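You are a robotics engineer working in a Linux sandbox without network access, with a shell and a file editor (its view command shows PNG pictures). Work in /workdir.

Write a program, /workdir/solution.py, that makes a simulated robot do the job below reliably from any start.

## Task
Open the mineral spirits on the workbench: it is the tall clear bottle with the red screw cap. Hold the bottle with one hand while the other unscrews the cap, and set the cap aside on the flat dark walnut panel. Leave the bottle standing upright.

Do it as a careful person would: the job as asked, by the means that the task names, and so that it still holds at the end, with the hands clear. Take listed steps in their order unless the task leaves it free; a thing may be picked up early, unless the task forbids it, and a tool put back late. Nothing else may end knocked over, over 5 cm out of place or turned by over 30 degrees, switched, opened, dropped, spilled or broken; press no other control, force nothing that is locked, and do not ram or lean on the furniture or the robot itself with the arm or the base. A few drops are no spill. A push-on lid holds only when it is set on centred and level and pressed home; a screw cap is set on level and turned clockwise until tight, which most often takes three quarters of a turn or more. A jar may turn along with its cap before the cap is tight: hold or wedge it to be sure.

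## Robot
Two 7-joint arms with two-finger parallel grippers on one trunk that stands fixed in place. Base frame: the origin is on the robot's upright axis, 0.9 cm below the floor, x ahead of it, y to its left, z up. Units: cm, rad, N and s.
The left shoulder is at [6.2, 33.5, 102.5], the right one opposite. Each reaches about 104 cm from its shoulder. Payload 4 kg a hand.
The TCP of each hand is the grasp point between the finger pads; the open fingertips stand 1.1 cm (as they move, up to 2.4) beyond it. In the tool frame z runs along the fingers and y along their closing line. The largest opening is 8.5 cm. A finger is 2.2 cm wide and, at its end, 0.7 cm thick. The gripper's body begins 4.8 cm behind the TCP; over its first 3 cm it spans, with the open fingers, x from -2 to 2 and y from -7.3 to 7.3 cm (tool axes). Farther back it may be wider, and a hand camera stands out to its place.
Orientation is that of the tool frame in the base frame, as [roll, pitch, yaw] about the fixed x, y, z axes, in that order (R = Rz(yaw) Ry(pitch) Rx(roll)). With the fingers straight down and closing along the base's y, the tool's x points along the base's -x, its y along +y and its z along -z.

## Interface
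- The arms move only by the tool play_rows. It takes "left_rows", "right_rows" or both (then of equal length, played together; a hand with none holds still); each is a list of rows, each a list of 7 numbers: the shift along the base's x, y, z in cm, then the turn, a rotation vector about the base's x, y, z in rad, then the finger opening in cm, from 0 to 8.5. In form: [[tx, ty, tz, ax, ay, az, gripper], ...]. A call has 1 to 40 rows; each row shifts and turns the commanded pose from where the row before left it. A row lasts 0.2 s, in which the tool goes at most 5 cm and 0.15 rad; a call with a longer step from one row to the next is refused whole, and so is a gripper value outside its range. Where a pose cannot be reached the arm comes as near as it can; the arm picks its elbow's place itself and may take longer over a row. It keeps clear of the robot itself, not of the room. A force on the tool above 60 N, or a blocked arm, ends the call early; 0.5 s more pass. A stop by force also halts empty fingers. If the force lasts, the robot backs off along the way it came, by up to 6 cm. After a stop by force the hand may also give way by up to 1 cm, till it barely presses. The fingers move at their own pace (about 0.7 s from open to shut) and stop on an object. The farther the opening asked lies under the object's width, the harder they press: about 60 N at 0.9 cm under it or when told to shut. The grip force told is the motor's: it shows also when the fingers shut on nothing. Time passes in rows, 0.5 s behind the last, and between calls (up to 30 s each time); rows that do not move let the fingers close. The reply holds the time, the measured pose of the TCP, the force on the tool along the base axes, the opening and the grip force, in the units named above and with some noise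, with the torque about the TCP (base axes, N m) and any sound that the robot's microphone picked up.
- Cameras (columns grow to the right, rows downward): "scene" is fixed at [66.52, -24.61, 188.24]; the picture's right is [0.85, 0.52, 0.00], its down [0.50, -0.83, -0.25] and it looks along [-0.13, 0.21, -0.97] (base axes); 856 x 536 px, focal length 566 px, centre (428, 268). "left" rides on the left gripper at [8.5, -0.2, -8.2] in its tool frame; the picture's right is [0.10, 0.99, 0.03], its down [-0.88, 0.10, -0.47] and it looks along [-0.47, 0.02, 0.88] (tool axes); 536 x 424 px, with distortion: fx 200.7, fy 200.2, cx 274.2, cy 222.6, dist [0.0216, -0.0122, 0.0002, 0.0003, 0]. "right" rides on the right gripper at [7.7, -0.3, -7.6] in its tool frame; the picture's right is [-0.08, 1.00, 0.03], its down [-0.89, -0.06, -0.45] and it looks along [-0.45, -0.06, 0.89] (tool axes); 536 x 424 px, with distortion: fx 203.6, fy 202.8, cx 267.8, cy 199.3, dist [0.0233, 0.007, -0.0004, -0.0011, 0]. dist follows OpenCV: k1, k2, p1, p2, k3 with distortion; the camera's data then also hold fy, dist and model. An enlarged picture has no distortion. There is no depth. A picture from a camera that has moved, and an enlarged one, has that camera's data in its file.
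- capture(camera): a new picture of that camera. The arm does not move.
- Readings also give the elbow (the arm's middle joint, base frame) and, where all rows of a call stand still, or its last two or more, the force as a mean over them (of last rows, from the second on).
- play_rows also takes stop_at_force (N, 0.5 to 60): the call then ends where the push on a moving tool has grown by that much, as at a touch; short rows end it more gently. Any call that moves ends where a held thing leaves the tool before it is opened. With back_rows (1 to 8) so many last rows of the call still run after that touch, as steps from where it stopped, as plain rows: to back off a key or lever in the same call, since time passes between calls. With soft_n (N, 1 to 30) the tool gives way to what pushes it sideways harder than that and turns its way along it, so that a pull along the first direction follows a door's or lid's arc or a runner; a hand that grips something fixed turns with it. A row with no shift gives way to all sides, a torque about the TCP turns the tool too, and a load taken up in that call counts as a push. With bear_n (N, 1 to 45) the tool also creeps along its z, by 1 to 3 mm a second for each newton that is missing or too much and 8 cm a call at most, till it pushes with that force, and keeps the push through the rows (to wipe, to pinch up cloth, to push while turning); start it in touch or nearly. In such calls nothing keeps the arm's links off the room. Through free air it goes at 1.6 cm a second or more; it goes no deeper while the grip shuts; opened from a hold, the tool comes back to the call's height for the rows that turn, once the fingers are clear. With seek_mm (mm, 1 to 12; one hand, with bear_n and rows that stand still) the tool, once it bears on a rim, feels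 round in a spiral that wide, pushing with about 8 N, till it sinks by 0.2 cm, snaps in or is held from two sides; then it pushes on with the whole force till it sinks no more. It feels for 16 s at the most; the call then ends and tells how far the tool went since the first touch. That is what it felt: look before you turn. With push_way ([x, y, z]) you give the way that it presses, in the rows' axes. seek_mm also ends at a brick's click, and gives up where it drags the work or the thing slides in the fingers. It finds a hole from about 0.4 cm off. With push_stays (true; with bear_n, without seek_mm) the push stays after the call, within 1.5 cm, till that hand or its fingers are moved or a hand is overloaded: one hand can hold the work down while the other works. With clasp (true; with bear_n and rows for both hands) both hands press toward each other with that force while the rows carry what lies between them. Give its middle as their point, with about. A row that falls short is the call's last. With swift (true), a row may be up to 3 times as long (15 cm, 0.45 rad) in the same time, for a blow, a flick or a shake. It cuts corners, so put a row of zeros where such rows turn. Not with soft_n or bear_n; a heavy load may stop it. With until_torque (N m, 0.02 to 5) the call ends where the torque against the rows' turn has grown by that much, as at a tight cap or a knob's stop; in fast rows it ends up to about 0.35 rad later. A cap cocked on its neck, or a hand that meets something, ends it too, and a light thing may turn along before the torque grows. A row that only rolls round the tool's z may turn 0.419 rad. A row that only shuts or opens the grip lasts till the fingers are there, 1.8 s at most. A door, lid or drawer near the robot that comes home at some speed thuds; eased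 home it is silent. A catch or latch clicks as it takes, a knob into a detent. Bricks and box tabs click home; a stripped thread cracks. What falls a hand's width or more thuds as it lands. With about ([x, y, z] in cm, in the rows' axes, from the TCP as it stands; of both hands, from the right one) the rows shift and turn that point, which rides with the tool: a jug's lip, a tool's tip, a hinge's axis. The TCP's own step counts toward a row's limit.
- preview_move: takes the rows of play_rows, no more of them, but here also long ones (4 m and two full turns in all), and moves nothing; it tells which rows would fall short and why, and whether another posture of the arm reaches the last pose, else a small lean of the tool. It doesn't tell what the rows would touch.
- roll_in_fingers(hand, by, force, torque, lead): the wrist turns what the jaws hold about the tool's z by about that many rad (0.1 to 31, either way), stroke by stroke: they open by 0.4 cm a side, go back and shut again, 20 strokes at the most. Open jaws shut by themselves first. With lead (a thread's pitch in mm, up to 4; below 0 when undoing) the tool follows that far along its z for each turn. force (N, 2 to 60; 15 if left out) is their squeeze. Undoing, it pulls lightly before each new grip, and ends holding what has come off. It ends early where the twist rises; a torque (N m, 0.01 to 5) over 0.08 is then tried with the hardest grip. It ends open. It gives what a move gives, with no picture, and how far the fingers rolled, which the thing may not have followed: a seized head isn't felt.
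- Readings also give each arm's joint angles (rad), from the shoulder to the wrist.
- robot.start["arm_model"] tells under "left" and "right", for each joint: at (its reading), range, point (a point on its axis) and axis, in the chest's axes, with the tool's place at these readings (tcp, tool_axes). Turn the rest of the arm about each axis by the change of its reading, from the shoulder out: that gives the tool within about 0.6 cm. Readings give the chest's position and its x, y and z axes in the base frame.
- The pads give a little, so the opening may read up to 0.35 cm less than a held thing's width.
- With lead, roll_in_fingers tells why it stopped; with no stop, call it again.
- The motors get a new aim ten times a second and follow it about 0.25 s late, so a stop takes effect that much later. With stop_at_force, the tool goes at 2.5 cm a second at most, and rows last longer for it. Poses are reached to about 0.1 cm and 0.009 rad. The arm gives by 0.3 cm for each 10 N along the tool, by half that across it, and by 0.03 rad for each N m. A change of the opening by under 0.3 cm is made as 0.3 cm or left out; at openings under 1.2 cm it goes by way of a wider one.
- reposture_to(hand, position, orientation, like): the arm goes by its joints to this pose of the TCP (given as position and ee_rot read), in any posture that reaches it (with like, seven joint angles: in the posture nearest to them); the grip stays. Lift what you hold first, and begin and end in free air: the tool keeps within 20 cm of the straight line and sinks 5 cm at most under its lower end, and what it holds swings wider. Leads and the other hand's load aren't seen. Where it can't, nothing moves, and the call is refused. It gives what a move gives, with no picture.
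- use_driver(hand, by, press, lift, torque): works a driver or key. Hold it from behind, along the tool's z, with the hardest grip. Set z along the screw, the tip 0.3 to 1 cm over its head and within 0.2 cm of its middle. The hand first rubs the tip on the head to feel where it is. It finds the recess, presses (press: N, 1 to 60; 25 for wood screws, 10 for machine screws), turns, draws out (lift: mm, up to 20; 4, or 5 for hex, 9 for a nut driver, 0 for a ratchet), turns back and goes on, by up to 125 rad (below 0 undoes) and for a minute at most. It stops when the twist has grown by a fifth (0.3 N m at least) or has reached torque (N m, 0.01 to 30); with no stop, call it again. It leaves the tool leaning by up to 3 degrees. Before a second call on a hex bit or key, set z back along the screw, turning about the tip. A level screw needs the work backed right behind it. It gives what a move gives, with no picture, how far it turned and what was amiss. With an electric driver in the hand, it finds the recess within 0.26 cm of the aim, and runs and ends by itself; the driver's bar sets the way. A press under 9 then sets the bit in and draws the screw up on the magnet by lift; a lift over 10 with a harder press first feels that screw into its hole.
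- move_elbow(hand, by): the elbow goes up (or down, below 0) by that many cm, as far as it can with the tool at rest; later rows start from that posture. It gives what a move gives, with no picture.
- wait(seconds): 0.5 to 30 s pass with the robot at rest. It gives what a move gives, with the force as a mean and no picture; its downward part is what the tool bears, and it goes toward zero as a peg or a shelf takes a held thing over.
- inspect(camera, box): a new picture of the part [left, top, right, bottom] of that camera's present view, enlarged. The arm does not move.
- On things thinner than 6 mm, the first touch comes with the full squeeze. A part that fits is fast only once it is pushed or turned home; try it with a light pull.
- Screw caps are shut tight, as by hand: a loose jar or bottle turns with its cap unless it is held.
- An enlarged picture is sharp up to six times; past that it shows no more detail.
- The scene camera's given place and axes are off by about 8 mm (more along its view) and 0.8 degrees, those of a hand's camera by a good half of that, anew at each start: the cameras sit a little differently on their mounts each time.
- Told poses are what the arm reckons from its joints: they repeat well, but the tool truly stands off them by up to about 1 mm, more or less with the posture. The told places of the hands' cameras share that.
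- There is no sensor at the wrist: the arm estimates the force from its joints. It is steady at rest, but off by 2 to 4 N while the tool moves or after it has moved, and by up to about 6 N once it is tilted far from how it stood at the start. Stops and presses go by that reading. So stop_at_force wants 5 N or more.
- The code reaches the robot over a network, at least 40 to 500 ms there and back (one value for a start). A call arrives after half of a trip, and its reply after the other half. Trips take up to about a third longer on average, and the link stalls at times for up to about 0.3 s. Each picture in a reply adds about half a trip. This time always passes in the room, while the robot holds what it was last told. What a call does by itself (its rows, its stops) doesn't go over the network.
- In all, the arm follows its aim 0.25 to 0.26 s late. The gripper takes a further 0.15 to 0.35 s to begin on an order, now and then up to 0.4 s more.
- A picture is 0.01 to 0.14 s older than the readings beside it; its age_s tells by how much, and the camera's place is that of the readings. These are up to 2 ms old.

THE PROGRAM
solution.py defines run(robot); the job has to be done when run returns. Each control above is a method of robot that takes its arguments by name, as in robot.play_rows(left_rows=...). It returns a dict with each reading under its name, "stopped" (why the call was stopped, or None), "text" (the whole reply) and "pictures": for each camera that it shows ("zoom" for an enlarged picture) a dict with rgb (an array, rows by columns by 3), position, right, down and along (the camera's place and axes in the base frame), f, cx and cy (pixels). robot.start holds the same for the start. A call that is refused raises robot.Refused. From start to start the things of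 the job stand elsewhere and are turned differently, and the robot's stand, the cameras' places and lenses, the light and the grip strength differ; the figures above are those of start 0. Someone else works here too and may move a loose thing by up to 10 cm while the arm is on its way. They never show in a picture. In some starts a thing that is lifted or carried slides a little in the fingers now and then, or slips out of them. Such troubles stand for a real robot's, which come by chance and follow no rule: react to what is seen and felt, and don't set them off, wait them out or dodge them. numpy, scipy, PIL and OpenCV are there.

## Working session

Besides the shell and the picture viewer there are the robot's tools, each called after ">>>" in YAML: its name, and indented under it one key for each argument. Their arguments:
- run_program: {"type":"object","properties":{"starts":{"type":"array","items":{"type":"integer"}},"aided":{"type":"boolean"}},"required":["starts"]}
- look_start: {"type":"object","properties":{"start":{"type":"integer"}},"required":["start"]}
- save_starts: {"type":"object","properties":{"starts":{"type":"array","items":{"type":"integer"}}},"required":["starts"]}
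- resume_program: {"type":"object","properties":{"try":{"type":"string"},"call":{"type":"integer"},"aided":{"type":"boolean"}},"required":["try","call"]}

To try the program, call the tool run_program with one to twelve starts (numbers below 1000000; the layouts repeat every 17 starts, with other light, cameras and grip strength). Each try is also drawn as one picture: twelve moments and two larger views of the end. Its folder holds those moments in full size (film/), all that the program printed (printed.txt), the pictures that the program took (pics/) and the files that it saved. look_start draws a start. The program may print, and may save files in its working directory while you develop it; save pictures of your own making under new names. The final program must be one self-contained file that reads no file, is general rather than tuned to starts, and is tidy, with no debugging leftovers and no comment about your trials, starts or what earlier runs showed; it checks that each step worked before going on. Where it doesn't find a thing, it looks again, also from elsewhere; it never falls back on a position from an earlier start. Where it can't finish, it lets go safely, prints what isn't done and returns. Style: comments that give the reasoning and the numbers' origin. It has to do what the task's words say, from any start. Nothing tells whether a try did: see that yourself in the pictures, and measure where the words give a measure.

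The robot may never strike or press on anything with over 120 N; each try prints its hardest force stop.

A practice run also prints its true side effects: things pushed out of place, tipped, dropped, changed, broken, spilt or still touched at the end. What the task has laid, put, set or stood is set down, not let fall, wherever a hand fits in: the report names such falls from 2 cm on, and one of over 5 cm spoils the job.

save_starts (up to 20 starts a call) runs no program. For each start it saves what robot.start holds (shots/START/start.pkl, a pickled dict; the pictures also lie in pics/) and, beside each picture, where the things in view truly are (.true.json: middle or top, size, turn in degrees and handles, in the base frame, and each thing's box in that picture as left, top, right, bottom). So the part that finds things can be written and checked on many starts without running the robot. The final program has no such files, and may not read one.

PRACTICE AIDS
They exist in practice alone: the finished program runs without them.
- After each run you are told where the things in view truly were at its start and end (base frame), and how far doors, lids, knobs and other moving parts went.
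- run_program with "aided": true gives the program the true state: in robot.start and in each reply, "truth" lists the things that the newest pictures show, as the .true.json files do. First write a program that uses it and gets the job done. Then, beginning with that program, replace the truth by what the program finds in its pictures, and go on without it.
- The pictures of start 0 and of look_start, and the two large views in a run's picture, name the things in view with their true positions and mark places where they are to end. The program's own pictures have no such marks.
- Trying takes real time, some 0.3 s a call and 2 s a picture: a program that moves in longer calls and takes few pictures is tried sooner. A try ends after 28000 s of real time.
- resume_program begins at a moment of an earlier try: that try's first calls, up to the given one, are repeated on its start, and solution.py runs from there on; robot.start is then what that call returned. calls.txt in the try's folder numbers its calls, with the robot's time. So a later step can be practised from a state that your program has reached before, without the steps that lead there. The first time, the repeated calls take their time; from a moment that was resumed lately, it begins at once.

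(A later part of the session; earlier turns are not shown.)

View /workdir/pics/m0.png

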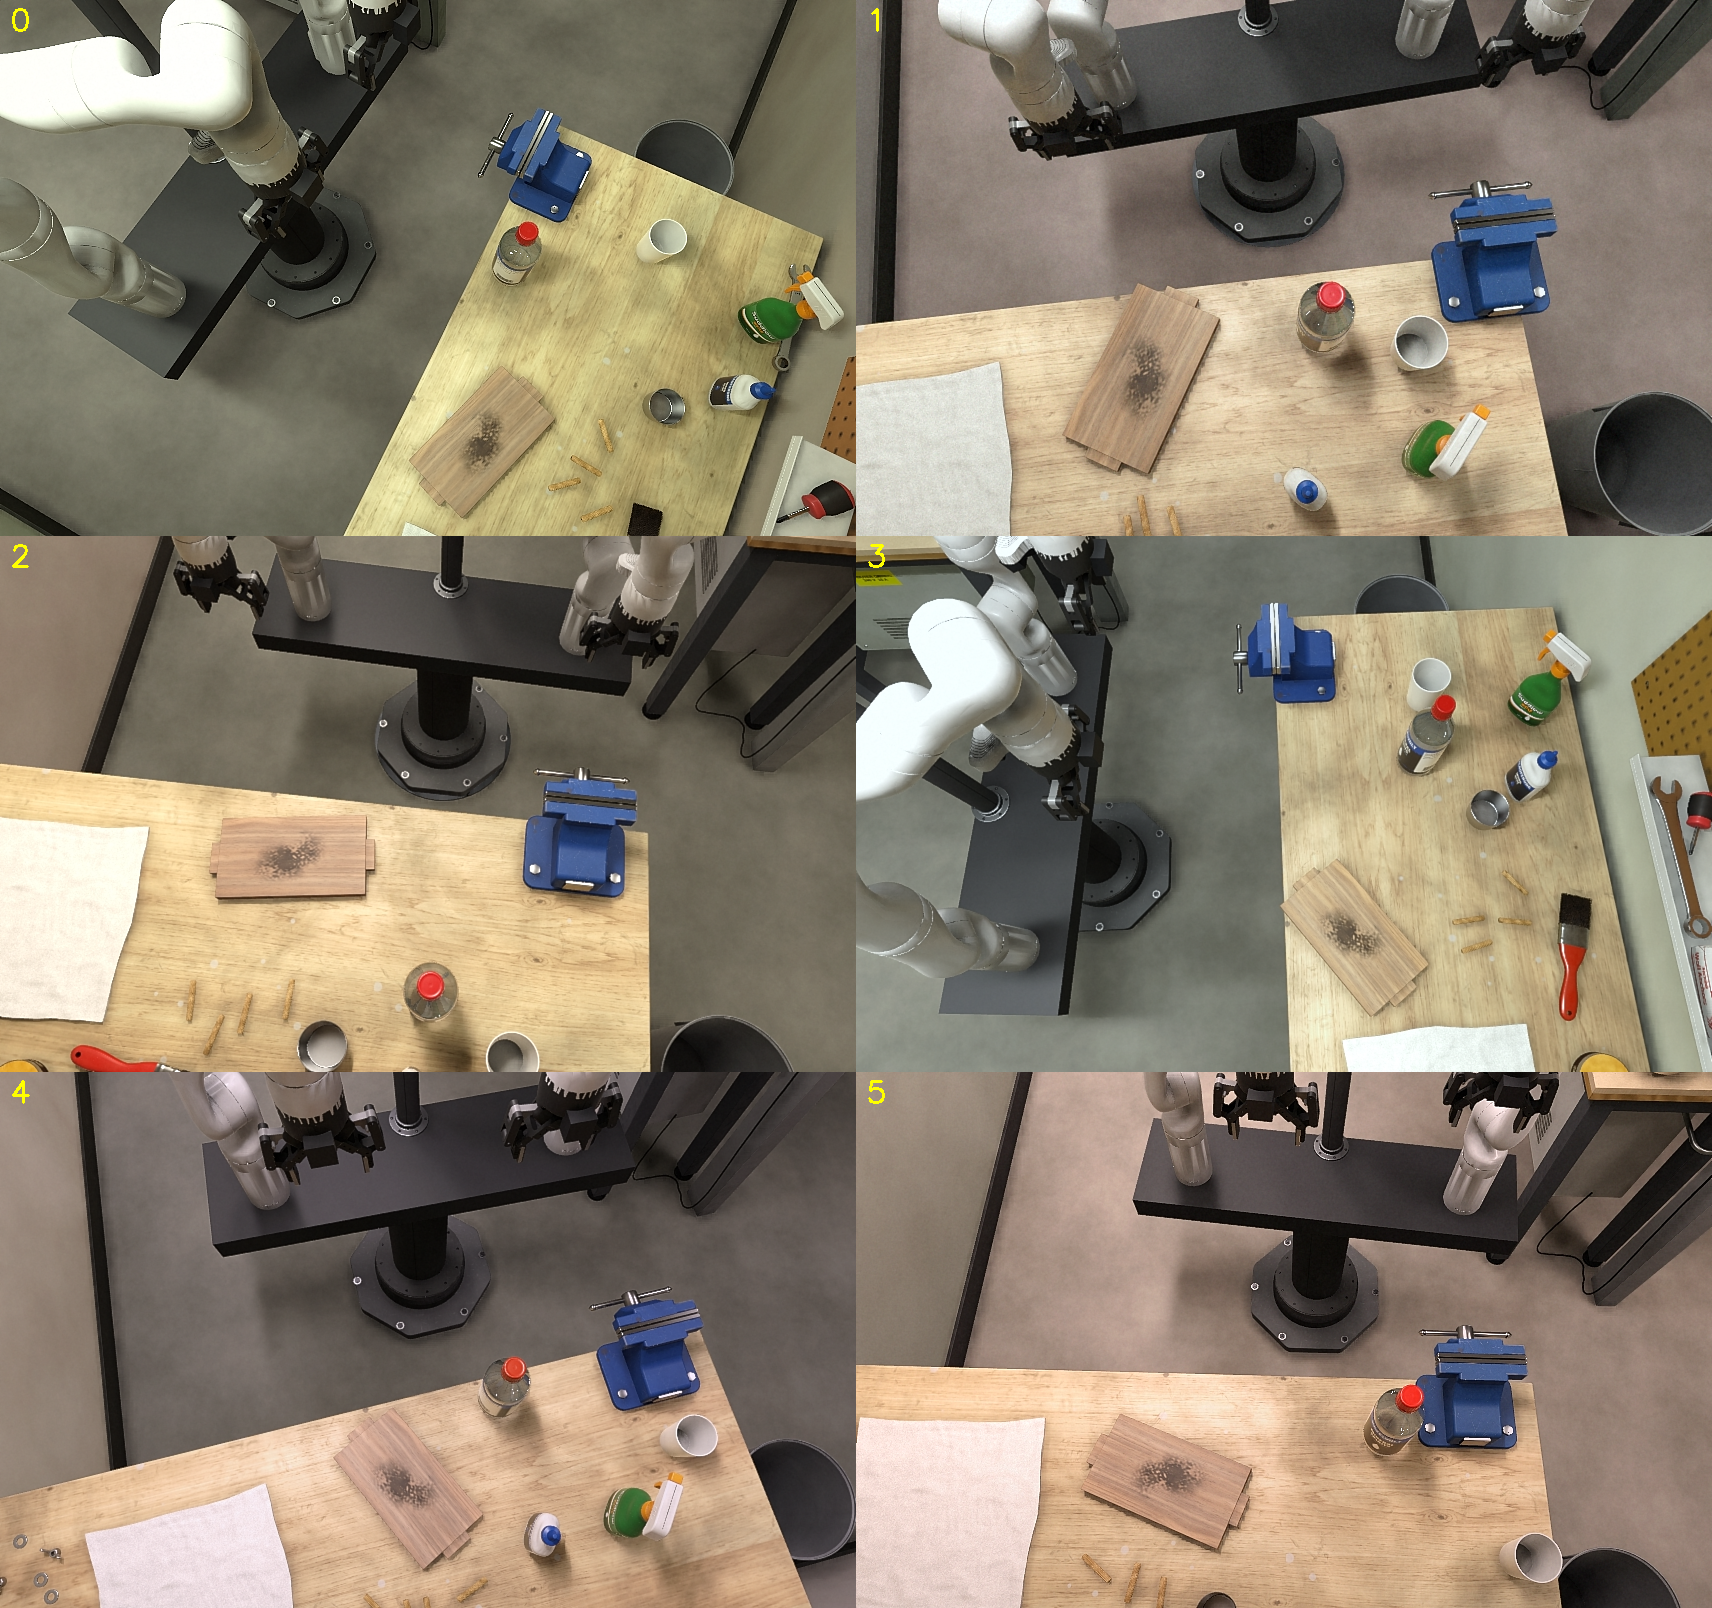

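View /workdir/pics/m1.png

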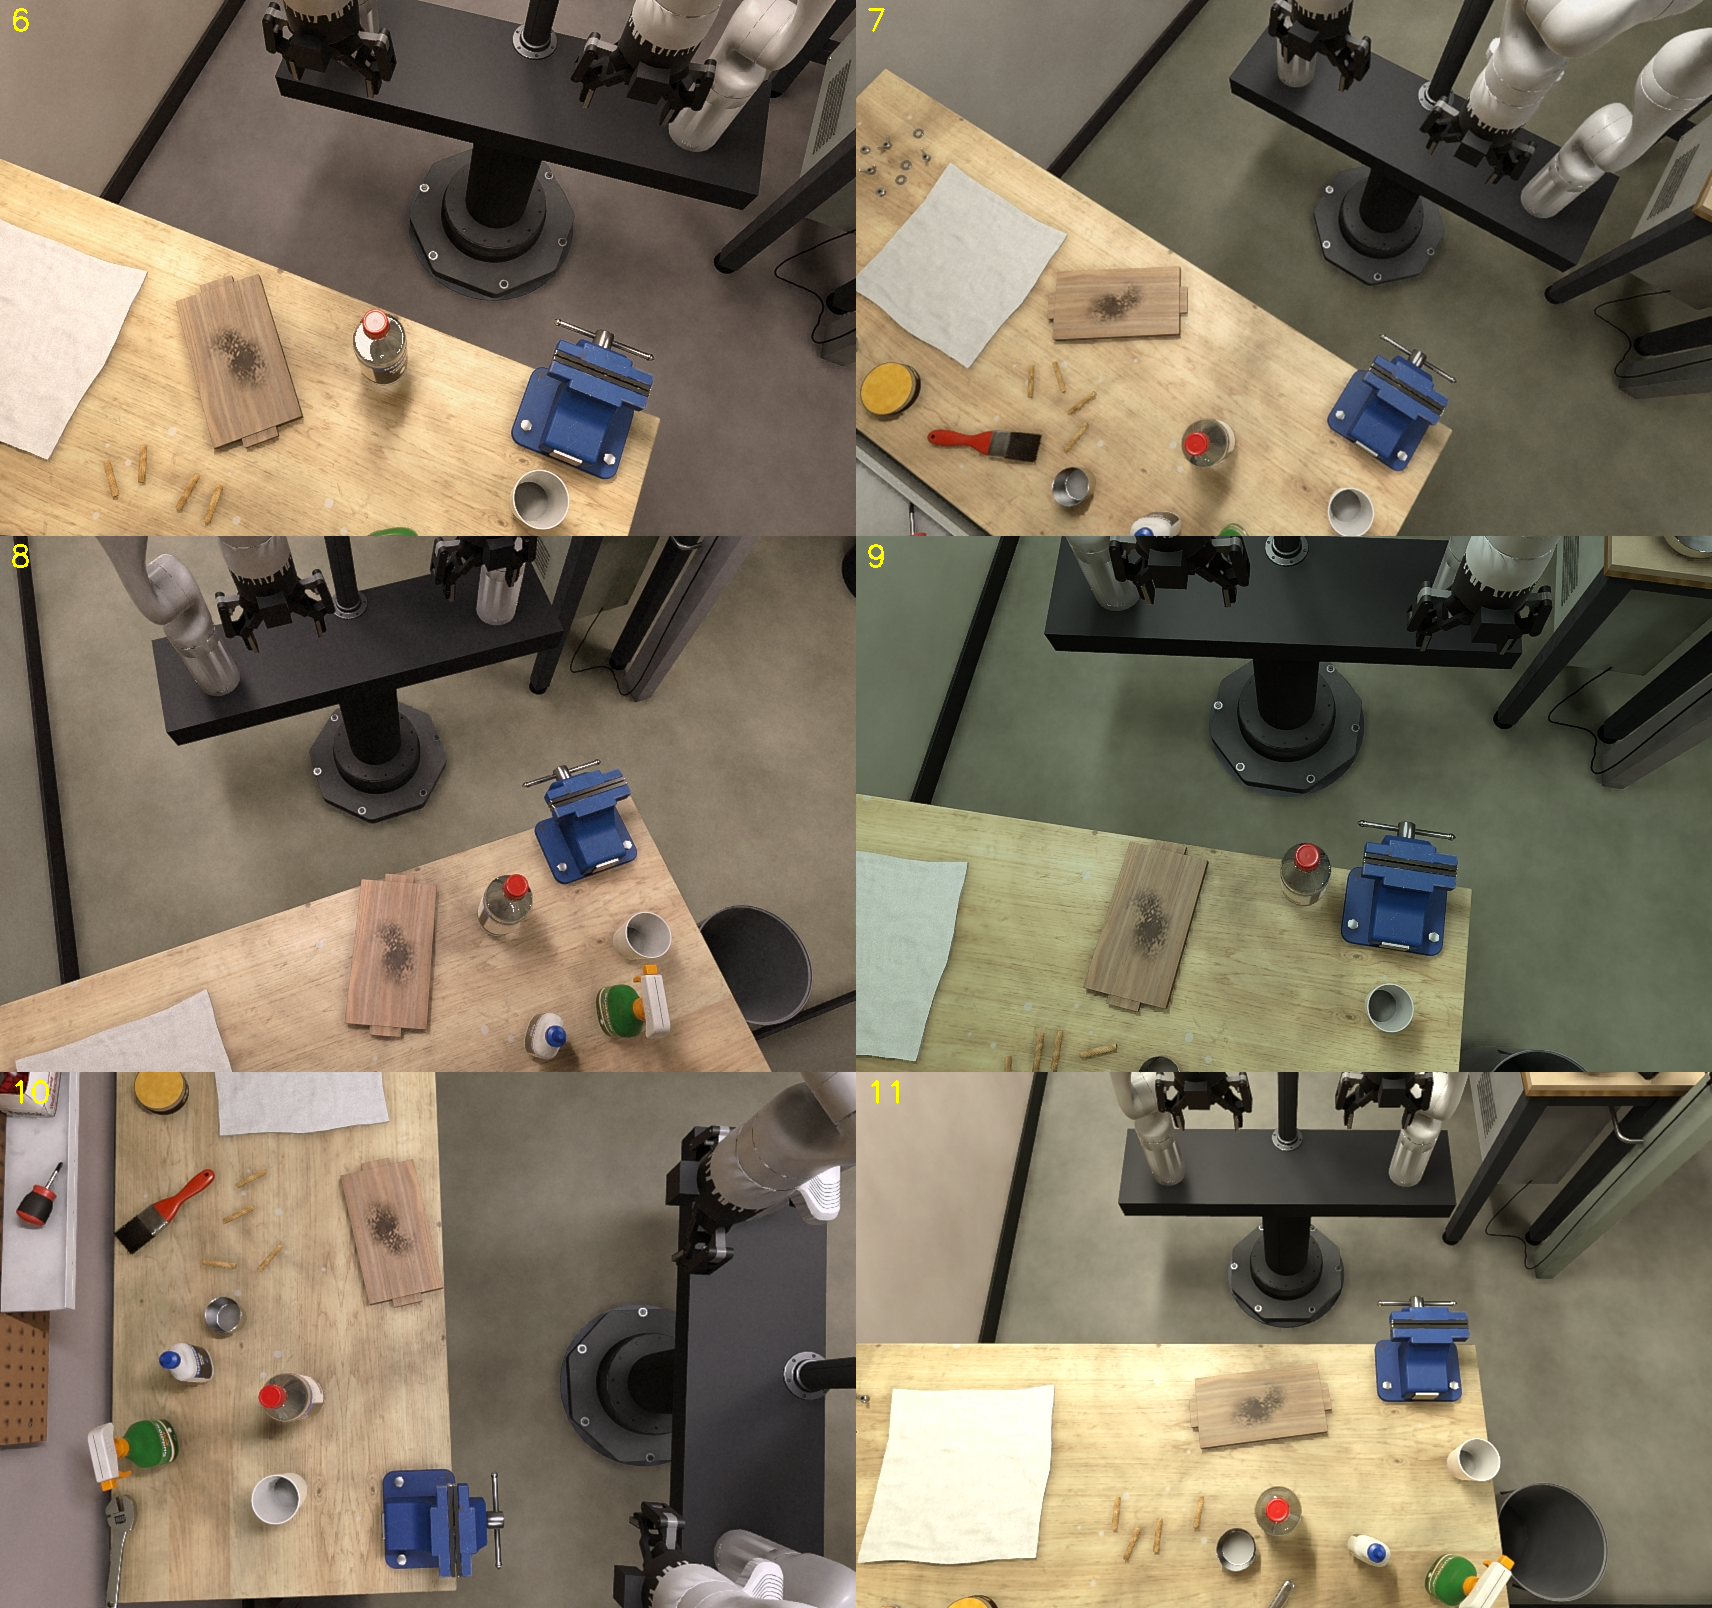

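View /workdir/pics/m2.png

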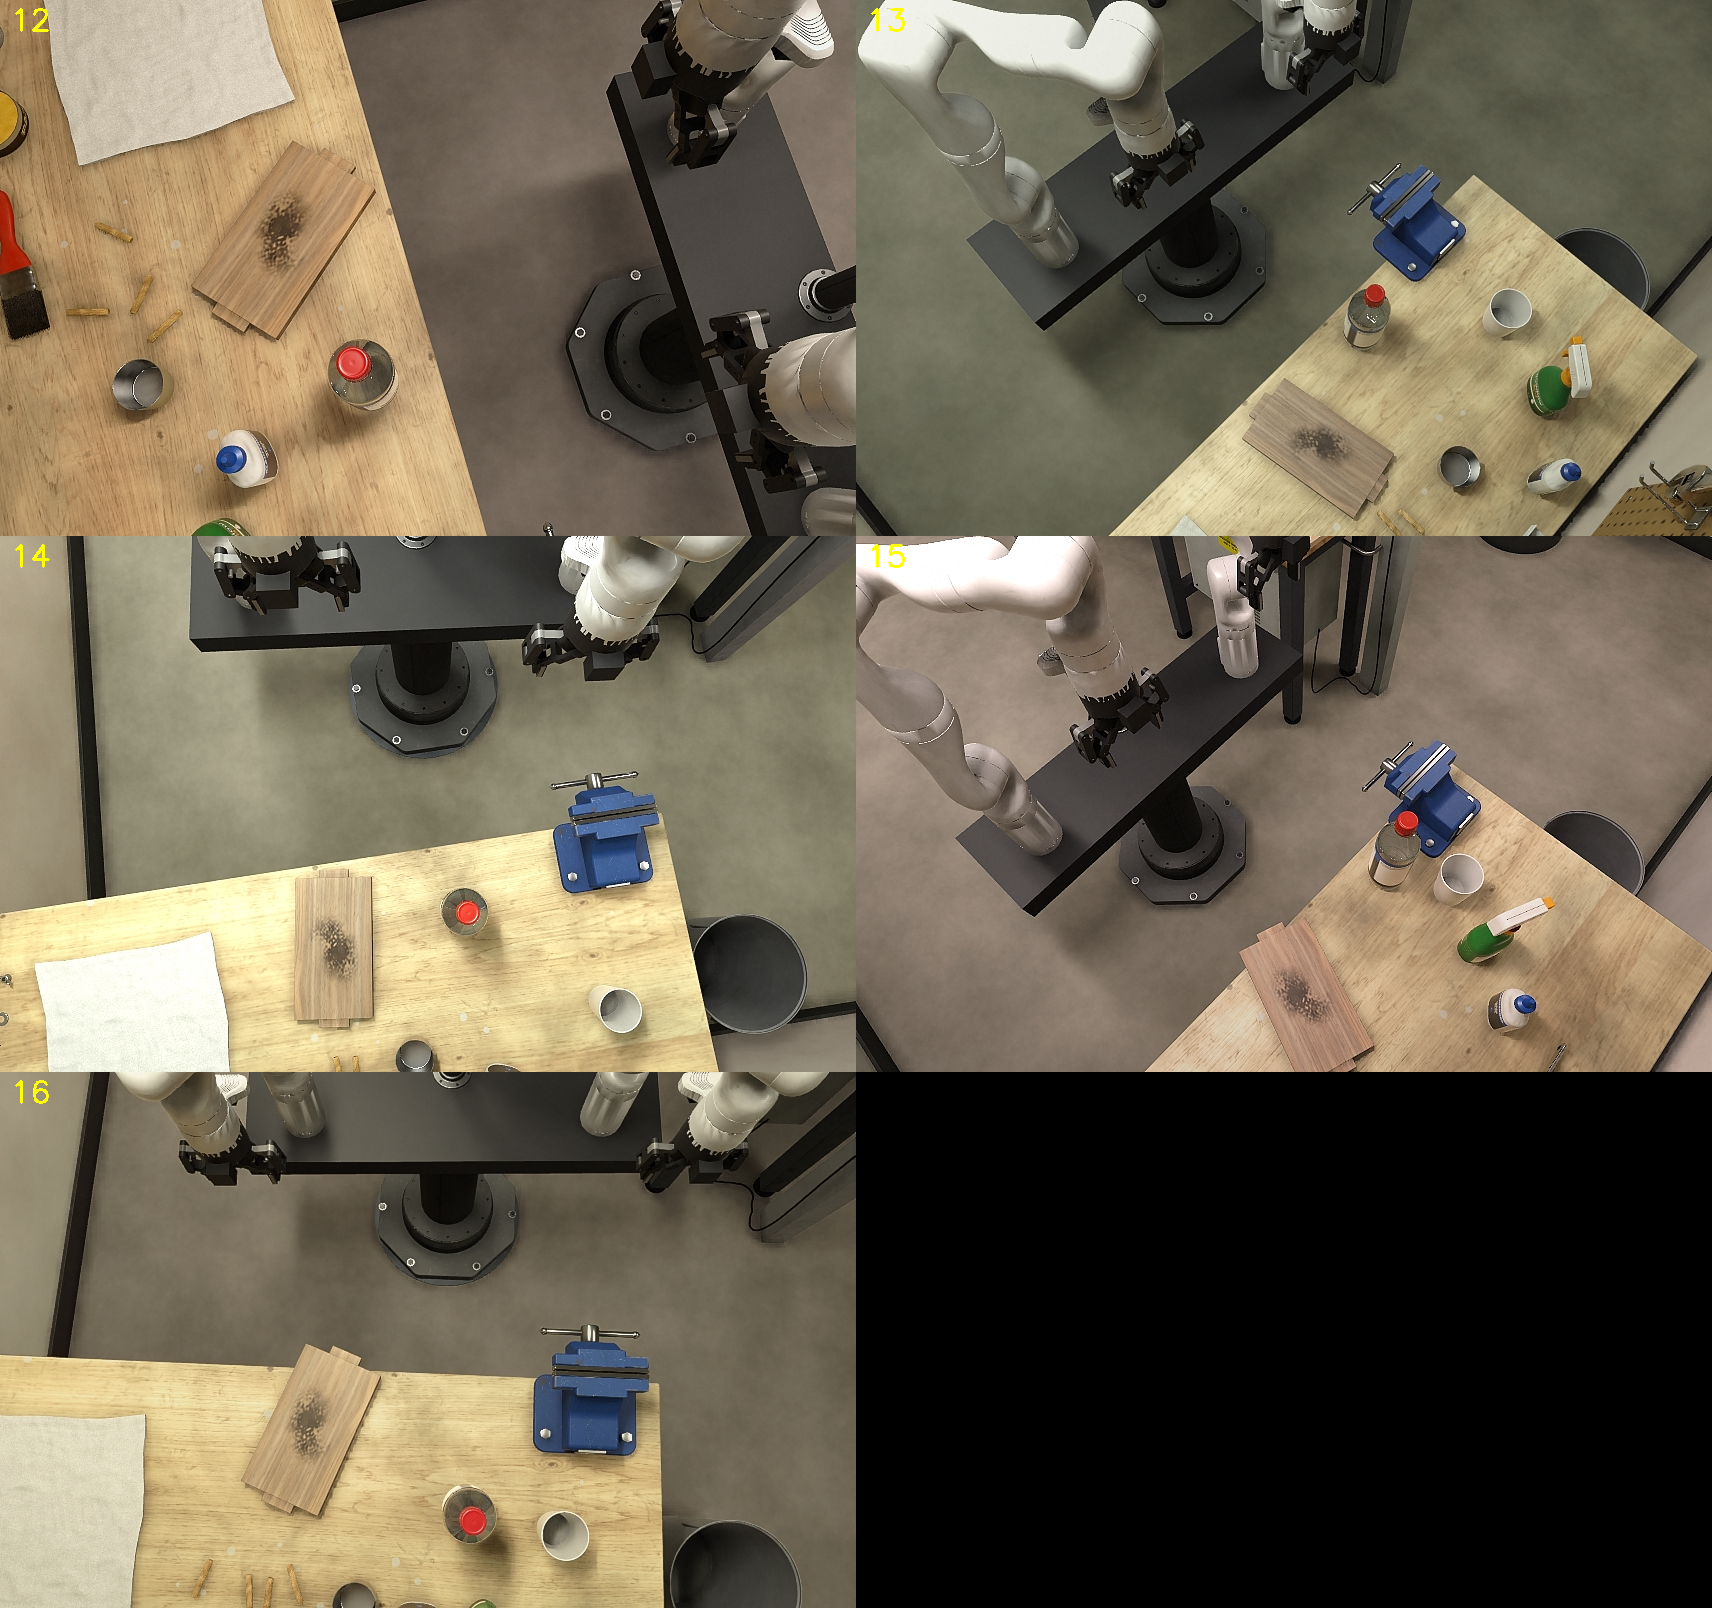

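>>> save_starts:
  starts: [17,18,19,20,21,22,23,24,25,26,27,28,29,30,31,32,33,35,36,53]

```text
shots/17: start.pkl, pics/000_scene.true.json, pics/000_right.true.json, pics/000_left.true.json
shots/18: start.pkl, pics/000_scene.true.json, pics/000_right.true.json, pics/000_left.true.json
shots/19: start.pkl, pics/000_scene.true.json, pics/000_right.true.json, pics/000_left.true.json
shots/20: start.pkl, pics/000_scene.true.json, pics/000_right.true.json, pics/000_left.true.json
shots/21: start.pkl, pics/000_scene.true.json, pics/000_right.true.json, pics/000_left.true.json
shots/22: start.pkl, pics/000_scene.true.json, pics/000_right.true.json, pics/000_left.true.json
shots/23: start.pkl, pics/000_scene.true.json, pics/000_right.true.json, pics/000_left.true.json
shots/24: start.pkl, pics/000_scene.true.json, pics/000_right.true.json, pics/000_left.true.json
shots/25: start.pkl, pics/000_scene.true.json, pics/000_right.true.json, pics/000_left.true.json
shots/26: start.pkl, pics/000_scene.true.json, pics/000_right.true.json, pics/000_left.true.json
shots/27: start.pkl, pics/000_scene.true.json, pics/000_right.true.json, pics/000_left.true.json
shots/28: start.pkl, pics/000_scene.true.json, pics/000_right.true.json, pics/000_left.true.json
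shots/29: start.pkl, pics/000_scene.true.json, pics/000_right.true.json, pics/000_left.true.json
shots/30: start.pkl, pics/000_scene.true.json, pics/000_right.true.json, pics/000_left.true.json
shots/31: start.pkl, pics/000_scene.true.json, pics/000_right.true.json, pics/000_left.true.json
shots/32: start.pkl, pics/000_scene.true.json, pics/000_right.true.json, pics/000_left.true.json
shots/33: start.pkl, pics/000_scene.true.json, pics/000_right.true.json, pics/000_left.true.json
shots/35: start.pkl, pics/000_scene.true.json, pics/000_right.true.json, pics/000_left.true.json
shots/36: start.pkl, pics/000_scene.true.json, pics/000_right.true.json, pics/000_left.true.json
shots/53: start.pkl, pics/000_scene.true.json, pics/000_right.true.json, pics/000_left.true.json
```

```bash
cd /workdir; cat > dev/common.py <<'E'
import pickle,json,glob,os,numpy as np
from scipy.spatial.transform import Rotation as Rot
def load(s): return pickle.load(open(f'/workdir/shots/{s}/start.pkl','rb'))
def truth(s):
    T={}
    for c in ('left','right','scene'):
        for x in json.load(open(f'/workdir/shots/{s}/pics/000_{c}.true.json'))['things']: T[x['name']]=x
    return T
def starts(): return sorted(int(os.path.basename(p)) for p in glob.glob('/workdir/shots/*'))
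E
cd dev; python3 -c "
from common import *
np.set_printoptions(precision=2,suppress=True,linewidth=200)
for s in sorted(starts(),key=lambda s:(s%17,s)):
    d=load(s);T=truth(s);b=T['mineral spirits'];p=T['walnut back panel']
    print(s,b['centre'][:2],b['size'][1:],b['foot_top_z'],T.get('lid',{}).get('size'),'P',p['centre'][:2],p['size'],p['yaw'])
for s in list(range(10))+[17,18]:
    d=load(s)
    for h in ('left','right'):
        R=Rot.from_euler('xyz',d[h+'_ee_rot']).as_matrix();c=d['pictures'][h]
        print(s,h[0],np.array(d[h+'_position']),np.array(d[h+'_ee_rot']),np.array(d[h+'_joint angles']),R.T@(c['position']-d[h+'_position']),R.T@c['along'],c['f'])
"
```

```text
0 [64.7, 6.3] [7.1, 22.7] [83.2, 105.9] [3.2, 3.2, 2.1] P [75.7, -23.6] [13.1, 26.2, 1.8] -14.0
17 [64.7, 6.3] [7.1, 22.7] [83.2, 105.9] [3.2, 3.2, 2.1] P [75.7, -23.6] [13.1, 26.2, 1.8] -14.0
1 [67.7, -2.1] [8.1, 25.9] [93.7, 119.6] [3.7, 3.7, 2.3] P [70.0, -31.7] [14.9, 29.9, 2.0] 56.0
18 [67.7, -2.1] [8.1, 25.9] [93.7, 119.6] [3.7, 3.7, 2.3] P [70.0, -31.7] [14.9, 29.9, 2.0] 56.0
35 [67.7, -2.1] [8.1, 25.9] [93.7, 119.6] [3.7, 3.7, 2.3] P [70.0, -31.7] [14.9, 29.9, 2.0] 56.0
2 [95.2, 10.5] [8.0, 25.8] [92.4, 118.2] None P [74.8, -17.9] [14.8, 29.7, 2.0] 10.0
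19 [95.2, 10.5] [8.0, 25.8] [92.4, 118.2] None P [74.8, -17.9] [14.8, 29.7, 2.0] 10.0
36 [95.2, 10.5] [8.0, 25.8] [92.4, 118.2] None P [74.8, -17.9] [14.8, 29.7, 2.0] 10.0
53 [95.2, 10.5] [8.0, 25.8] [92.4, 118.2] None P [74.8, -17.9] [14.8, 29.7, 2.0] 10.0
3 [90.2, 5.6] [7.8, 25.0] [91.0, 116.0] None P [76.7, -30.2] [14.4, 28.8, 2.0] -139.0
20 [90.2, 5.6] [7.8, 25.0] [91.0, 116.0] None P [76.7, -30.2] [14.4, 28.8, 2.0] -139.0
4 [61.8, 3.4] [7.1, 22.9] [83.2, 106.1] [3.3, 3.3, 2.1] P [73.3, -15.0] [13.2, 26.4, 1.8] -61.0
21 [61.8, 3.4] [7.1, 22.9] [83.2, 106.1] [3.3, 3.3, 2.1] P [73.3, -15.0] [13.2, 26.4, 1.8] -61.0
5 [70.4, 15.5] [7.8, 24.9] [90.5, 115.4] [3.5, 3.5, 2.3] P [83.0, -21.3] [14.3, 28.7, 1.9] 165.0
22 [70.4, 15.5] [7.8, 24.9] [90.5, 115.4] [3.5, 3.5, 2.3] P [83.0, -21.3] [14.3, 28.7, 1.9] 165.0
6 [65.7, -9.0] [7.1, 22.8] [82.2, 105.0] [3.2, 3.2, 2.1] P [71.1, -30.2] [13.1, 26.3, 1.8] 126.0
23 [65.7, -9.0] [7.1, 22.8] [82.2, 105.0] [3.2, 3.2, 2.1] P [71.1, -30.2] [13.1, 26.3, 1.8] 126.0
7 [88.6, 0.0] [7.3, 23.4] [85.7, 109.1] None P [77.2, -30.5] [13.5, 27.0, 1.8] 34.0
24 [88.6, 0.0] [7.3, 23.4] [85.7, 109.1] None P [77.2, -30.5] [13.5, 27.0, 1.8] 34.0
8 [76.0, 7.2] [7.2, 23.0] [83.8, 106.8] [3.3, 3.3, 2.1] P [76.6, -11.9] [13.3, 26.5, 1.8] 69.0
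25 [76.0, 7.2] [7.2, 23.0] [83.8, 106.8] [3.3, 3.3, 2.1] P [76.6, -11.9] [13.3, 26.5, 1.8] 69.0
9 [64.1, 6.0] [7.0, 22.5] [81.6, 104.1] [3.2, 3.2, 2.0] P [71.3, -17.9] [13.0, 25.9, 1.8] 79.0
26 [64.1, 6.0] [7.0, 22.5] [81.6, 104.1] [3.2, 3.2, 2.0] P [71.3, -17.9] [13.0, 25.9, 1.8] 79.0
10 [84.3, 10.6] [7.1, 22.8] [81.9, 104.7] None P [71.8, -19.2] [13.1, 26.2, 1.8] 17.0
27 [84.3, 10.6] [7.1, 22.8] [81.9, 104.7] None P [71.8, -19.2] [13.1, 26.2, 1.8] 17.0
11 [96.0, -1.4] [7.8, 25.0] [89.5, 114.4] None P [75.4, -5.4] [14.4, 28.8, 2.0] 8.0
28 [96.0, -1.4] [7.8, 25.0] [89.5, 114.4] None P [75.4, -5.4] [14.4, 28.8, 2.0] 8.0
12 [69.0, -2.3] [7.8, 24.9] [90.5, 115.4] [3.5, 3.5, 2.3] P [76.3, -25.1] [14.3, 28.7, 1.9] -45.0
29 [69.0, -2.3] [7.8, 24.9] [90.5, 115.4] [3.5, 3.5, 2.3] P [76.3, -25.1] [14.3, 28.7, 1.9] -45.0
13 [64.8, -0.9] [7.2, 23.1] [84.7, 107.9] [3.3, 3.3, 2.1] P [74.6, -21.7] [13.3, 26.7, 1.8] 103.0
30 [64.8, -0.9] [7.2, 23.1] [84.7, 107.9] [3.3, 3.3, 2.1] P [74.6, -21.7] [13.3, 26.7, 1.8] 103.0
14 [71.7, 5.0] [7.0, 22.6] [81.4, 104.0] [3.2, 3.2, 2.0] P [76.9, -16.8] [13.0, 26.0, 1.8] 89.0
31 [71.7, 5.0] [7.0, 22.6] [81.4, 104.0] [3.2, 3.2, 2.0] P [76.9, -16.8] [13.0, 26.0, 1.8] 89.0
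15 [71.3, 6.4] [7.4, 23.7] [86.4, 110.1] [3.4, 3.4, 2.1] P [74.4, -21.9] [13.6, 27.3, 1.9] -112.0
32 [71.2, 7.1] [7.8, 24.9] [90.9, 115.8] [3.5, 3.5, 2.3] P [74.5, -22.7] [14.4, 28.7, 1.9] -112.0
16 [89.0, 1.3] [7.9, 25.5] [91.9, 117.4] None P [75.5, -25.4] [14.7, 29.4, 2.0] -113.0
33 [89.0, 1.3] [7.9, 25.5] [91.9, 117.4] None P [75.5, -25.4] [14.7, 29.4, 2.0] -113.0
0 l [ 34.59  14.78 116.99] [-3.14  0.   -3.14] [ 0.43  0.07 -0.14  1.39  0.01  1.68  2.57] [ 8.46 -0.23 -8.26] [-0.47  0.02  0.88] 200.7
0 r [ 36.15 -10.15 117.01] [ 3.14  0.   -3.14] [ 0.62  0.16 -0.03  1.29  0.    1.7   2.49] [ 7.79 -0.34 -7.64] [-0.45 -0.06  0.89] 203.6
1 l [ 37.4   33.57 112.95] [ 3.14  0.   -3.14] [ 2.01 -0.7   1.07  1.62  0.63  1.85  2.28] [ 7.73 -0.29 -8.13] [-0.49 -0.06  0.87] 179.0
1 r [ 37.38 -33.51 112.95] [-3.14  0.    3.14] [-1.91 -0.38 -1.34  1.57 -0.37  1.66 -2.59] [ 8.28  0.26 -7.92] [-0.49 -0.02  0.87] 218.4
2 l [ 37.35  33.51 112.88] [ 3.14  0.   -3.14] [-1.89 -0.34 -1.37  1.57 -0.33  1.64 -2.63] [ 8.03 -0.42 -7.8 ] [-0.4   0.03  0.92] 221.1
2 r [ 37.37 -33.57 112.94] [3.14 0.   3.14] [ 2.01 -0.7   1.07  1.62  0.63  1.84  2.28] [ 8.15  0.15 -7.98] [-0.48 -0.04  0.87] 200.4
3 l [ 33.84  16.47 127.1 ] [-3.14  0.   -3.14] [ 0.42  0.1  -0.13  1.02  0.01  2.02  2.59] [ 7.47 -0.15 -7.58] [-0.39  0.03  0.92] 206.1
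3 r [ 35.59 -12.17 127.12] [-3.14  0.   -3.14] [ 0.55  0.2  -0.09  0.9   0.02  2.04  2.51] [ 8.31  0.47 -8.03] [-0.48 -0.02  0.88] 189.1
4 l [ 35.07  13.7  117.21] [3.14 0.   3.14] [ 0.52  0.09 -0.07  1.36  0.01  1.69  2.55] [ 8.    0.29 -7.68] [-0.43 -0.02  0.9 ] 221.5
4 r [ 33.98 -16.2  119.51] [-3.14  0.    3.14] [0.55 0.04 0.01 1.34 0.   1.76 2.6 ] [ 8.08  0.37 -8.08] [-0.4   0.03  0.91] 195.1
5 l [ 30.12  22.52 126.53] [-3.14  0.    3.14] [ 1.1  -0.09  0.6   1.22  0.05  2.    2.67] [ 8.52  0.23 -8.23] [-0.5  -0.03  0.87] 198.8
5 r [ 36.43  -9.35 126.55] [-3.14  0.   -3.14] [ 0.61  0.26 -0.08  0.84  0.02  2.04  2.47] [ 8.02  0.33 -8.12] [-0.39  0.04  0.92] 212.3
6 l [ 35.17  13.34 116.11] [ 3.14  0.   -3.14] [ 0.45  0.1  -0.15  1.39  0.02  1.66  2.53] [ 7.86  0.49 -8.08] [-0.38  0.04  0.92] 192.7
6 r [ 40.99 -20.85 116.13] [-3.14  0.    3.14] [-0.35  0.23 -0.9   1.32  0.18  1.68  2.63] [ 8.5   0.22 -8.21] [-0.44 -0.01  0.9 ] 202.0
7 l [ 35.63  12.04 120.19] [-3.14  0.    3.14] [ 0.53  0.14 -0.1   1.21  0.01  1.79  2.52] [ 8.13  0.66 -7.75] [-0.42  0.05  0.9 ] 191.1
7 r [ 35.5  -12.43 123.68] [ 3.14 -0.    3.14] [ 0.44  0.16 -0.22  1.07  0.04  1.92  2.5 ] [ 8.78  0.52 -8.27] [-0.37  0.06  0.93] 201.3
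8 l [ 34.38  15.1  117.96] [-3.14  0.    3.14] [ 0.57  0.06  0.01  1.37 -0.    1.71  2.59] [ 8.   -0.21 -8.21] [-0.37  0.04  0.93] 209.2
8 r [ 35.   -13.75 117.9 ] [ 3.14  0.   -3.14] [ 0.58  0.09 -0.01  1.34  0.    1.71  2.56] [ 8.7   0.29 -8.31] [-0.4  -0.06  0.91] 204.9
9 l [ 39.72  23.21 115.19] [ 3.14  0.   -3.14] [-0.73  0.34 -1.44  1.4   0.34  1.69  2.48] [ 8.06 -0.6  -7.76] [-0.41 -0.05  0.91] 220.2
9 r [ 36.38  -9.41 117.69] [-3.14  0.   -3.14] [0.66 0.18 0.01 1.24 0.   1.72 2.48] [ 7.69  0.3  -8.25] [-0.49 -0.01  0.87] 206.2
17 l [ 31.55  20.4  120.87] [-3.14 -0.    3.14] [ 1.23 -0.09  0.69  1.4   0.06  1.81  2.62] [ 7.88  0.25 -8.3 ] [-0.35  0.01  0.94] 222.8
17 r [ 36.5   -9.36 117.  ] [3.14 0.   3.14] [ 0.62  0.18 -0.04  1.26  0.01  1.7   2.48] [ 8.37 -0.33 -8.12] [-0.5  -0.04  0.86] 212.4
18 l [ 37.38  33.56 112.93] [-3.14  0.   -3.14] [ 1.88 -0.55  1.18  1.62  0.52  1.73  2.47] [ 7.8  -0.23 -8.06] [-0.35 -0.07  0.93] 228.8
18 r [ 37.39 -33.56 112.92] [3.14 0.   3.14] [ 2.01 -0.7   1.07  1.62  0.63  1.84  2.28] [ 7.68  0.5  -8.02] [-0.46  0.04  0.89] 213.9
```

```bash
cd /workdir; cat > dev/kin.py <<'E'
import numpy as np
from scipy.spatial.transform import Rotation as Rot
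def rod(a,t):
    K=np.array([[0,-a[2],a[1]],[a[2],0,-a[0]],[-a[1],a[0],0]])
    return np.eye(3)+np.sin(t)*K+(1-np.cos(t))*K@K
class Arm:
    def __init__(s,start,hand):
        m=start['arm_model'][hand]
        C=np.array(start['chest axes']).T;c=np.array(start['chest position'])
        s.q0=np.array(m['at']);s.rng=np.array(m['range'])
        s.pt=np.array(m['point'])@C.T+c;s.ax=np.array(m['axis'])@C.T
        s.ax/=np.linalg.norm(s.ax,axis=1)[:,None]
        s.tcp=C@np.array(m['tcp'])+c;s.R=C@np.array(m['tool_axes']).T
    def fk(s,q):
        R=np.eye(3);t=np.zeros(3);P=[];A=[]
        for i in range(7):
            p=R@s.pt[i]+t;a=R@s.ax[i];P.append(p);A.append(a)
            Q=rod(a,q[i]-s.q0[i]);R=Q@R;t=Q@(t-p)+p
        return R@s.tcp+t,R@s.R,np.array(P),np.array(A)
    def ik(s,p,Rt,q,it=60):
        q=np.array(q,float)
        for _ in range(it):
            x,R,P,A=s.fk(q)
            e=np.r_[(p-x)/30,Rot.from_matrix(Rt@R.T).as_rotvec()]
            if np.linalg.norm(e)<1e-3: return q,True
            J=np.c_[np.cross(A,x-P)/30,A].T
            dq=J.T@np.linalg.solve(J@J.T+0.003*np.eye(6),e)
            q=np.clip(q+dq*min(1,0.4/np.abs(dq).max()),s.rng[:,0]+.05,s.rng[:,1]-.05)
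        return q,False
def side(az,pitch,up=True):
    z=np.array([np.cos(az)*np.cos(pitch),np.sin(az)*np.cos(pitch),-np.sin(pitch)])
    y=np.array([-np.sin(az),np.cos(az),0])*(-1 if up else 1)
    return np.c_[np.cross(y,z),y,z]
E
cd dev; python3 -c "
from common import *;from kin import *
np.set_printoptions(precision=2,suppress=True,linewidth=200)
d=load(0)
for h in ('left','right'):
    A=Arm(d,h)
    print(h,'zero');x,R,P,Ax=A.fk(np.zeros(7));print(x);print(R);print(P);print(Ax)
    sg=1 if h=='left' else -1
    for up in (True,False):
      for q7 in (0,2.5,-2.5):
        for q5,q6 in ((0,-.5),(2.5,.5),(-2.5,.5)):
            q,ok=A.ik(np.array([70,0,95.]),side(-sg*.4,.1,up),[.4,.6,0,1.5,q5,q6,q7]);print(up,ok,q)
"
```

```text
left zero
[  5.98  32.87 206.93]
[[-1.  0. -0.]
 [-0. -1.  0.]
 [-0.  0.  1.]]
[[  6.    32.99  89.64]
 [  6.    33.53 102.48]
 [  6.    34.17 123.52]
 [  6.    33.53 144.55]
 [  5.99  32.89 165.39]
 [  5.99  32.88 175.98]
 [  5.98  32.87 192.73]]
[[ 0.  0. -1.]
 [-0.  1.  0.]
 [-0.  0.  1.]
 [-0.  1. -0.]
 [-0.  0.  1.]
 [-0.  1. -0.]
 [-0.  0.  1.]]
True True [ 0.54  0.91  0.01  1.97 -0.14 -1.21  0.03]
True False [-0.    1.14 -0.83  1.95  3.    1.29 -2.39]
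True False [ 1.33  1.63  1.53  2.   -3.    1.07  1.53]
True True [-0.    1.14 -0.82  1.95 -0.09 -1.29  0.75]
True True [0.68 0.91 0.22 1.98 3.   1.18 3.  ]
True False [ 0.88  0.96  0.51  2.01 -3.    1.19  2.76]
True True [ 1.1   1.1   0.86  1.99 -0.1  -1.12 -0.72]
True False [ 0.36  0.93 -0.25  1.96  3.    1.23 -2.9 ]
True False [ 0.13  1.03 -0.6   1.98 -3.    1.3  -2.61]
False True [-0.1   1.27 -1.03  1.95 -0.06 -1.31 -2.17]
False True [ 0.5   0.91 -0.04  1.97  3.    1.21  0.07]
False False [ 0.47  0.91 -0.09  2.   -3.    1.25  0.1 ]
False True [ 0.69  0.91  0.24  1.98 -0.14 -1.18  2.99]
False False [ 0.06  1.08 -0.71  1.95  3.    1.28  0.64]
False False [-0.21  1.61 -1.42  1.95 -3.    1.34  1.47]
False True [ 0.39  0.92 -0.21  1.96 -0.13 -1.23 -2.94]
False False [ 1.04  1.06  0.77  1.99  3.    1.13 -0.62]
False False [ 1.31  1.5   1.39  2.01 -3.    1.08 -1.4 ]
right zero
[  6.   -32.86 206.94]
[[-1.  0. -0.]
 [-0. -1.  0.]
 [-0.  0.  1.]]
[[  6.02 -33.01  89.64]
 [  6.02 -33.55 102.48]
 [  6.02 -34.18 123.52]
 [  6.01 -33.55 144.56]
 [  6.01 -32.9  165.41]
 [  6.02 -32.89 175.99]
 [  6.01 -32.87 192.73]]
[[ 0.  0.  1.]
 [-0.  1.  0.]
 [ 0.  0. -1.]
 [-0.  1. -0.]
 [ 0. -0. -1.]
 [-0.  1. -0.]
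 [ 0. -0. -1.]]
True True [ 0.54  0.91  0.01  1.97 -0.14 -1.21  0.03]
True False [-0.    1.14 -0.83  1.95  3.    1.3  -2.39]
True False [ 1.33  1.63  1.53  2.   -3.    1.07  1.53]
True True [-0.    1.14 -0.82  1.95 -0.09 -1.29  0.75]
True True [0.68 0.91 0.22 1.98 3.   1.19 3.  ]
True False [ 0.88  0.96  0.51  2.02 -3.    1.18  2.75]
True True [ 1.1   1.11  0.86  1.99 -0.1  -1.12 -0.73]
True False [ 0.35  0.93 -0.25  1.96  3.    1.23 -2.9 ]
True False [ 0.12  1.03 -0.6   1.98 -3.    1.3  -2.61]
False True [-0.1   1.27 -1.03  1.95 -0.06 -1.31 -2.17]
False True [ 0.5   0.91 -0.04  1.97  3.    1.21  0.07]
False False [ 0.47  0.91 -0.09  2.   -3.    1.25  0.1 ]
False True [ 0.69  0.91  0.24  1.98 -0.14 -1.18  2.99]
False False [ 0.06  1.08 -0.71  1.95  3.    1.28  0.64]
False False [-0.21  1.62 -1.42  1.95 -3.    1.34  1.47]
False True [ 0.39  0.92 -0.21  1.96 -0.13 -1.23 -2.94]
False False [ 1.05  1.06  0.77  1.99  3.    1.13 -0.62]
False False [ 1.31  1.5   1.39  2.01 -3.    1.08 -1.41]
```

```bash
cd /workdir; (cat dev/kin.py; cat <<'E'
import time
def run(robot):
    s=robot.start
    print([ (x['name'],x.get('centre')) for x in s['truth']] if 'truth' in s else s.keys())
    robot.inspect(camera='scene',box=[420,260,520,360])
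    robot.inspect(camera='scene',box=[130,20,290,180])
    for h,sg in (('right',-1),('left',1)):
        A=Arm(s,h)
        p=np.array([48,sg*16,122. if h=='left' else 112.]);R=side(-sg*.6,.1)
        q,ok=A.ik(p,R,[.4,.3,0,2,0,-.8,0]);print(q,ok)
        try:
            r=robot.reposture_to(hand=h,position=list(p),orientation=list(Rot.from_matrix(R).as_euler('xyz')),like=list(q));print(r['text']);print(r.keys())
        except robot.Refused as e: print('refused',e)
    for c in ('scene','left','right'): r=robot.capture(camera=c)
    print(r['text'])
    r=robot.inspect(camera='right',box=[150,0,400,250]);print(r['text']);print({k:(v if k!='rgb' else v.shape) for k,v in r['pictures']['zoom'].items()})
    r=robot.preview_move(right_rows=[[30,0,20,0,0,0,8.5],[40,0,0,0,0,0,8.5]]);print(r)
    r=robot.play_rows(right_rows=[[0,0,1,0,0,0,0]]*3);print(r['text'],r['pictures'].keys())
E
) > solution.py
```

```text
(no output)
```

>>> run_program:
  starts: [1]
  aided: true

```text
start 1: the program ran to its end; ended at 14 s after 10 calls; force stops 0; side effects: none; picture: runs/003_start1/film.png
truly, at the start (base frame, cm): mineral spirits middle [67.7, -2.1, 106.6], turned 0.0 degrees; walnut back panel middle [70.0, -31.7, 94.7], turned 56.0 degrees; vice screw bar middle [50.6, 28.5, 98.6], turned to 0.0 degrees (shut 0.0, open 200.0); vice jaw middle [58.5, 28.0, 101.2], slid to 0.0 (shut 0.0, open 8.5); lid middle [67.7, -2.1, 118.8], turned 0.0 degrees
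truly, at the end (base frame, cm): mineral spirits middle [67.7, -2.1, 106.6], turned 0.0 degrees; walnut back panel middle [70.0, -31.7, 94.7], turned 56.0 degrees; vice jaw middle [58.5, 28.0, 101.2], slid to 0.0 (shut 0.0, open 8.5); vice screw bar middle [50.6, 28.5, 98.6], turned to 0.0 degrees (shut 0.0, open 200.0); lid middle [67.7, -2.1, 118.8], turned 0.0 degrees; brush cup middle [74.0, 11.5, 98.9], turned -9.0 degrees; water spray bottle trigger middle [86.7, 13.1, 112.9], turned to -0.0 degrees (shut 0.0, open 20.0)
truly, parts that move: vice screw bar turns from 0 (shut) to 200 (open) degrees: 0 at the start, 0 to 0 on the way, 0 at the end; vice jaw slides from 0 (shut) to 85 (open) mm: 0 at the start, 0 to 0 on the way, 0 at the end; water spray bottle trigger turns from 0 (shut) to 20 (open) degrees: -0 at the start, -0 to -0 on the way, -0 at the end
120.85]), 'right': array([-0.01  ,  0.9995, -0.0289]), 'down': array([0.8703, 0.023 , 0.4918]), 'along': array([ 0.4922, -0.0203, -0.8702]), 'f': 377.6, 'cx': 253.4, 'cy': 341.3, 'age_s': 0.115, 'rgb': (421, 536, 3)}
{'stopped': None, 'text': 'right hand would fall short: row 1, 2 (row 1: joint 1, 6 at its end (1 is at the shoulder); short by 17.1 cm and 0.0 rad; no clear posture reaches the last pose from here)', 'right hand would fall short': 'row 1, 2 (row 1: joint 1, 6 at its end (1 is at the shoulder); short by 17.1 cm and 0.0 rad; no clear posture reaches the last pose from here)', 'truth': [{'name': 'mineral spirits', 'centre': [67.7, -2.1, 106.6], 'size': [8.1, 8.1, 25.9], 'yaw': 0.0, 'tilt': 0, 'foot_top_z': [93.7, 119.6]}, {'name': 'walnut back panel', 'centre': [70.0, -31.7, 94.7], 'size': [14.9, 29.9, 2.0], 'yaw': 56.0, 'tilt': 0, 'foot_top_z': [93.7, 95.7]}, {'name': 'vice jaw', 'centre': [58.5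, 28.0, 101.2], 'moves': 'slides', 'axis': [-1.0, 0.07, 0.0], 'now': 0.0, 'shut_open': [0.0, 8.5]}, {'name': 'vice screw bar', 'centre': [50.6, 28.5, 98.6], 'handles': [[50.4, 28.6, 98.6]], 'moves': 'turns', 'axis': [-1.0, 0.07, 0.0], 'pivot': [52.3, 28.4, 98.6], 'now': 0.0, 'shut_open': [0.0, 200.0]}, {'name': 'lid', 'centre': [67.7, -2.1, 118.8], 'size': [3.7, 3.7, 2.3], 'yaw': 0.0, 'tilt': 0, 'foot_top_z': [117.6, 120.0]}, {'name': 'brush cup', 'centre': [74.0, 11.5, 98.9], 'size': [8.0, 7.8, 10.4], 'yaw': -9.0, 'tilt': 0, 'foot_top_z': [93.7, 104.1]}, {'name': 'water spray bottle trigger', 'centre': [86.7, 13.1, 112.9], 'handles': [[86.2, 13.6, 112.3]], 'moves': 'turns', 'axis': [-0.71, -0.7, 0.0], 'pivot': [87.0, 12.8, 115.3], 'now': -0.0, 'shut_open': [0.0, 20.0]}], 'pictures': {}}
clock: 13.5
left_position: [48.03, 16.01, 121.98]
left_ee_rot: [-3.138, -1.468, -0.607]
left_ft_force: [-1.8, 1.6, -2.1]
left_torque: [-0.15, -0.29, -0.36]
left_opening: 8.52
left_finger_force: 0.1
left_joint angles: [0.19, -0.218, 0.18, 2.412, 0.958, -0.733, -0.698]
left_elbow: [-2.79, 35.18, 143.6]
right_position: [37.34, -33.52, 115.95]
right_ee_rot: [-3.14, 0.005, -3.14]
right_ft_force: [3.9, -1.4, -0.9]
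right_torque: [0.23, 0.57, -0.13]
right_opening: 0.0
right_finger_force: 61.2
right_joint angles: [-1.916, -0.363, -1.328, 1.475, -0.358, 1.742, -2.601]
right_elbow: [10.3, -18.08, 141.58]
right joints allow a turn about the tool's z of: [0.873, -5.934]
chest position: [-0.0, -0.0, 102.48]
chest axes: [[1.0, 0.0, 0.0], [0.0, 1.0, 0.0], [0.0, 0.0, 1.0]] dict_keys([])
```

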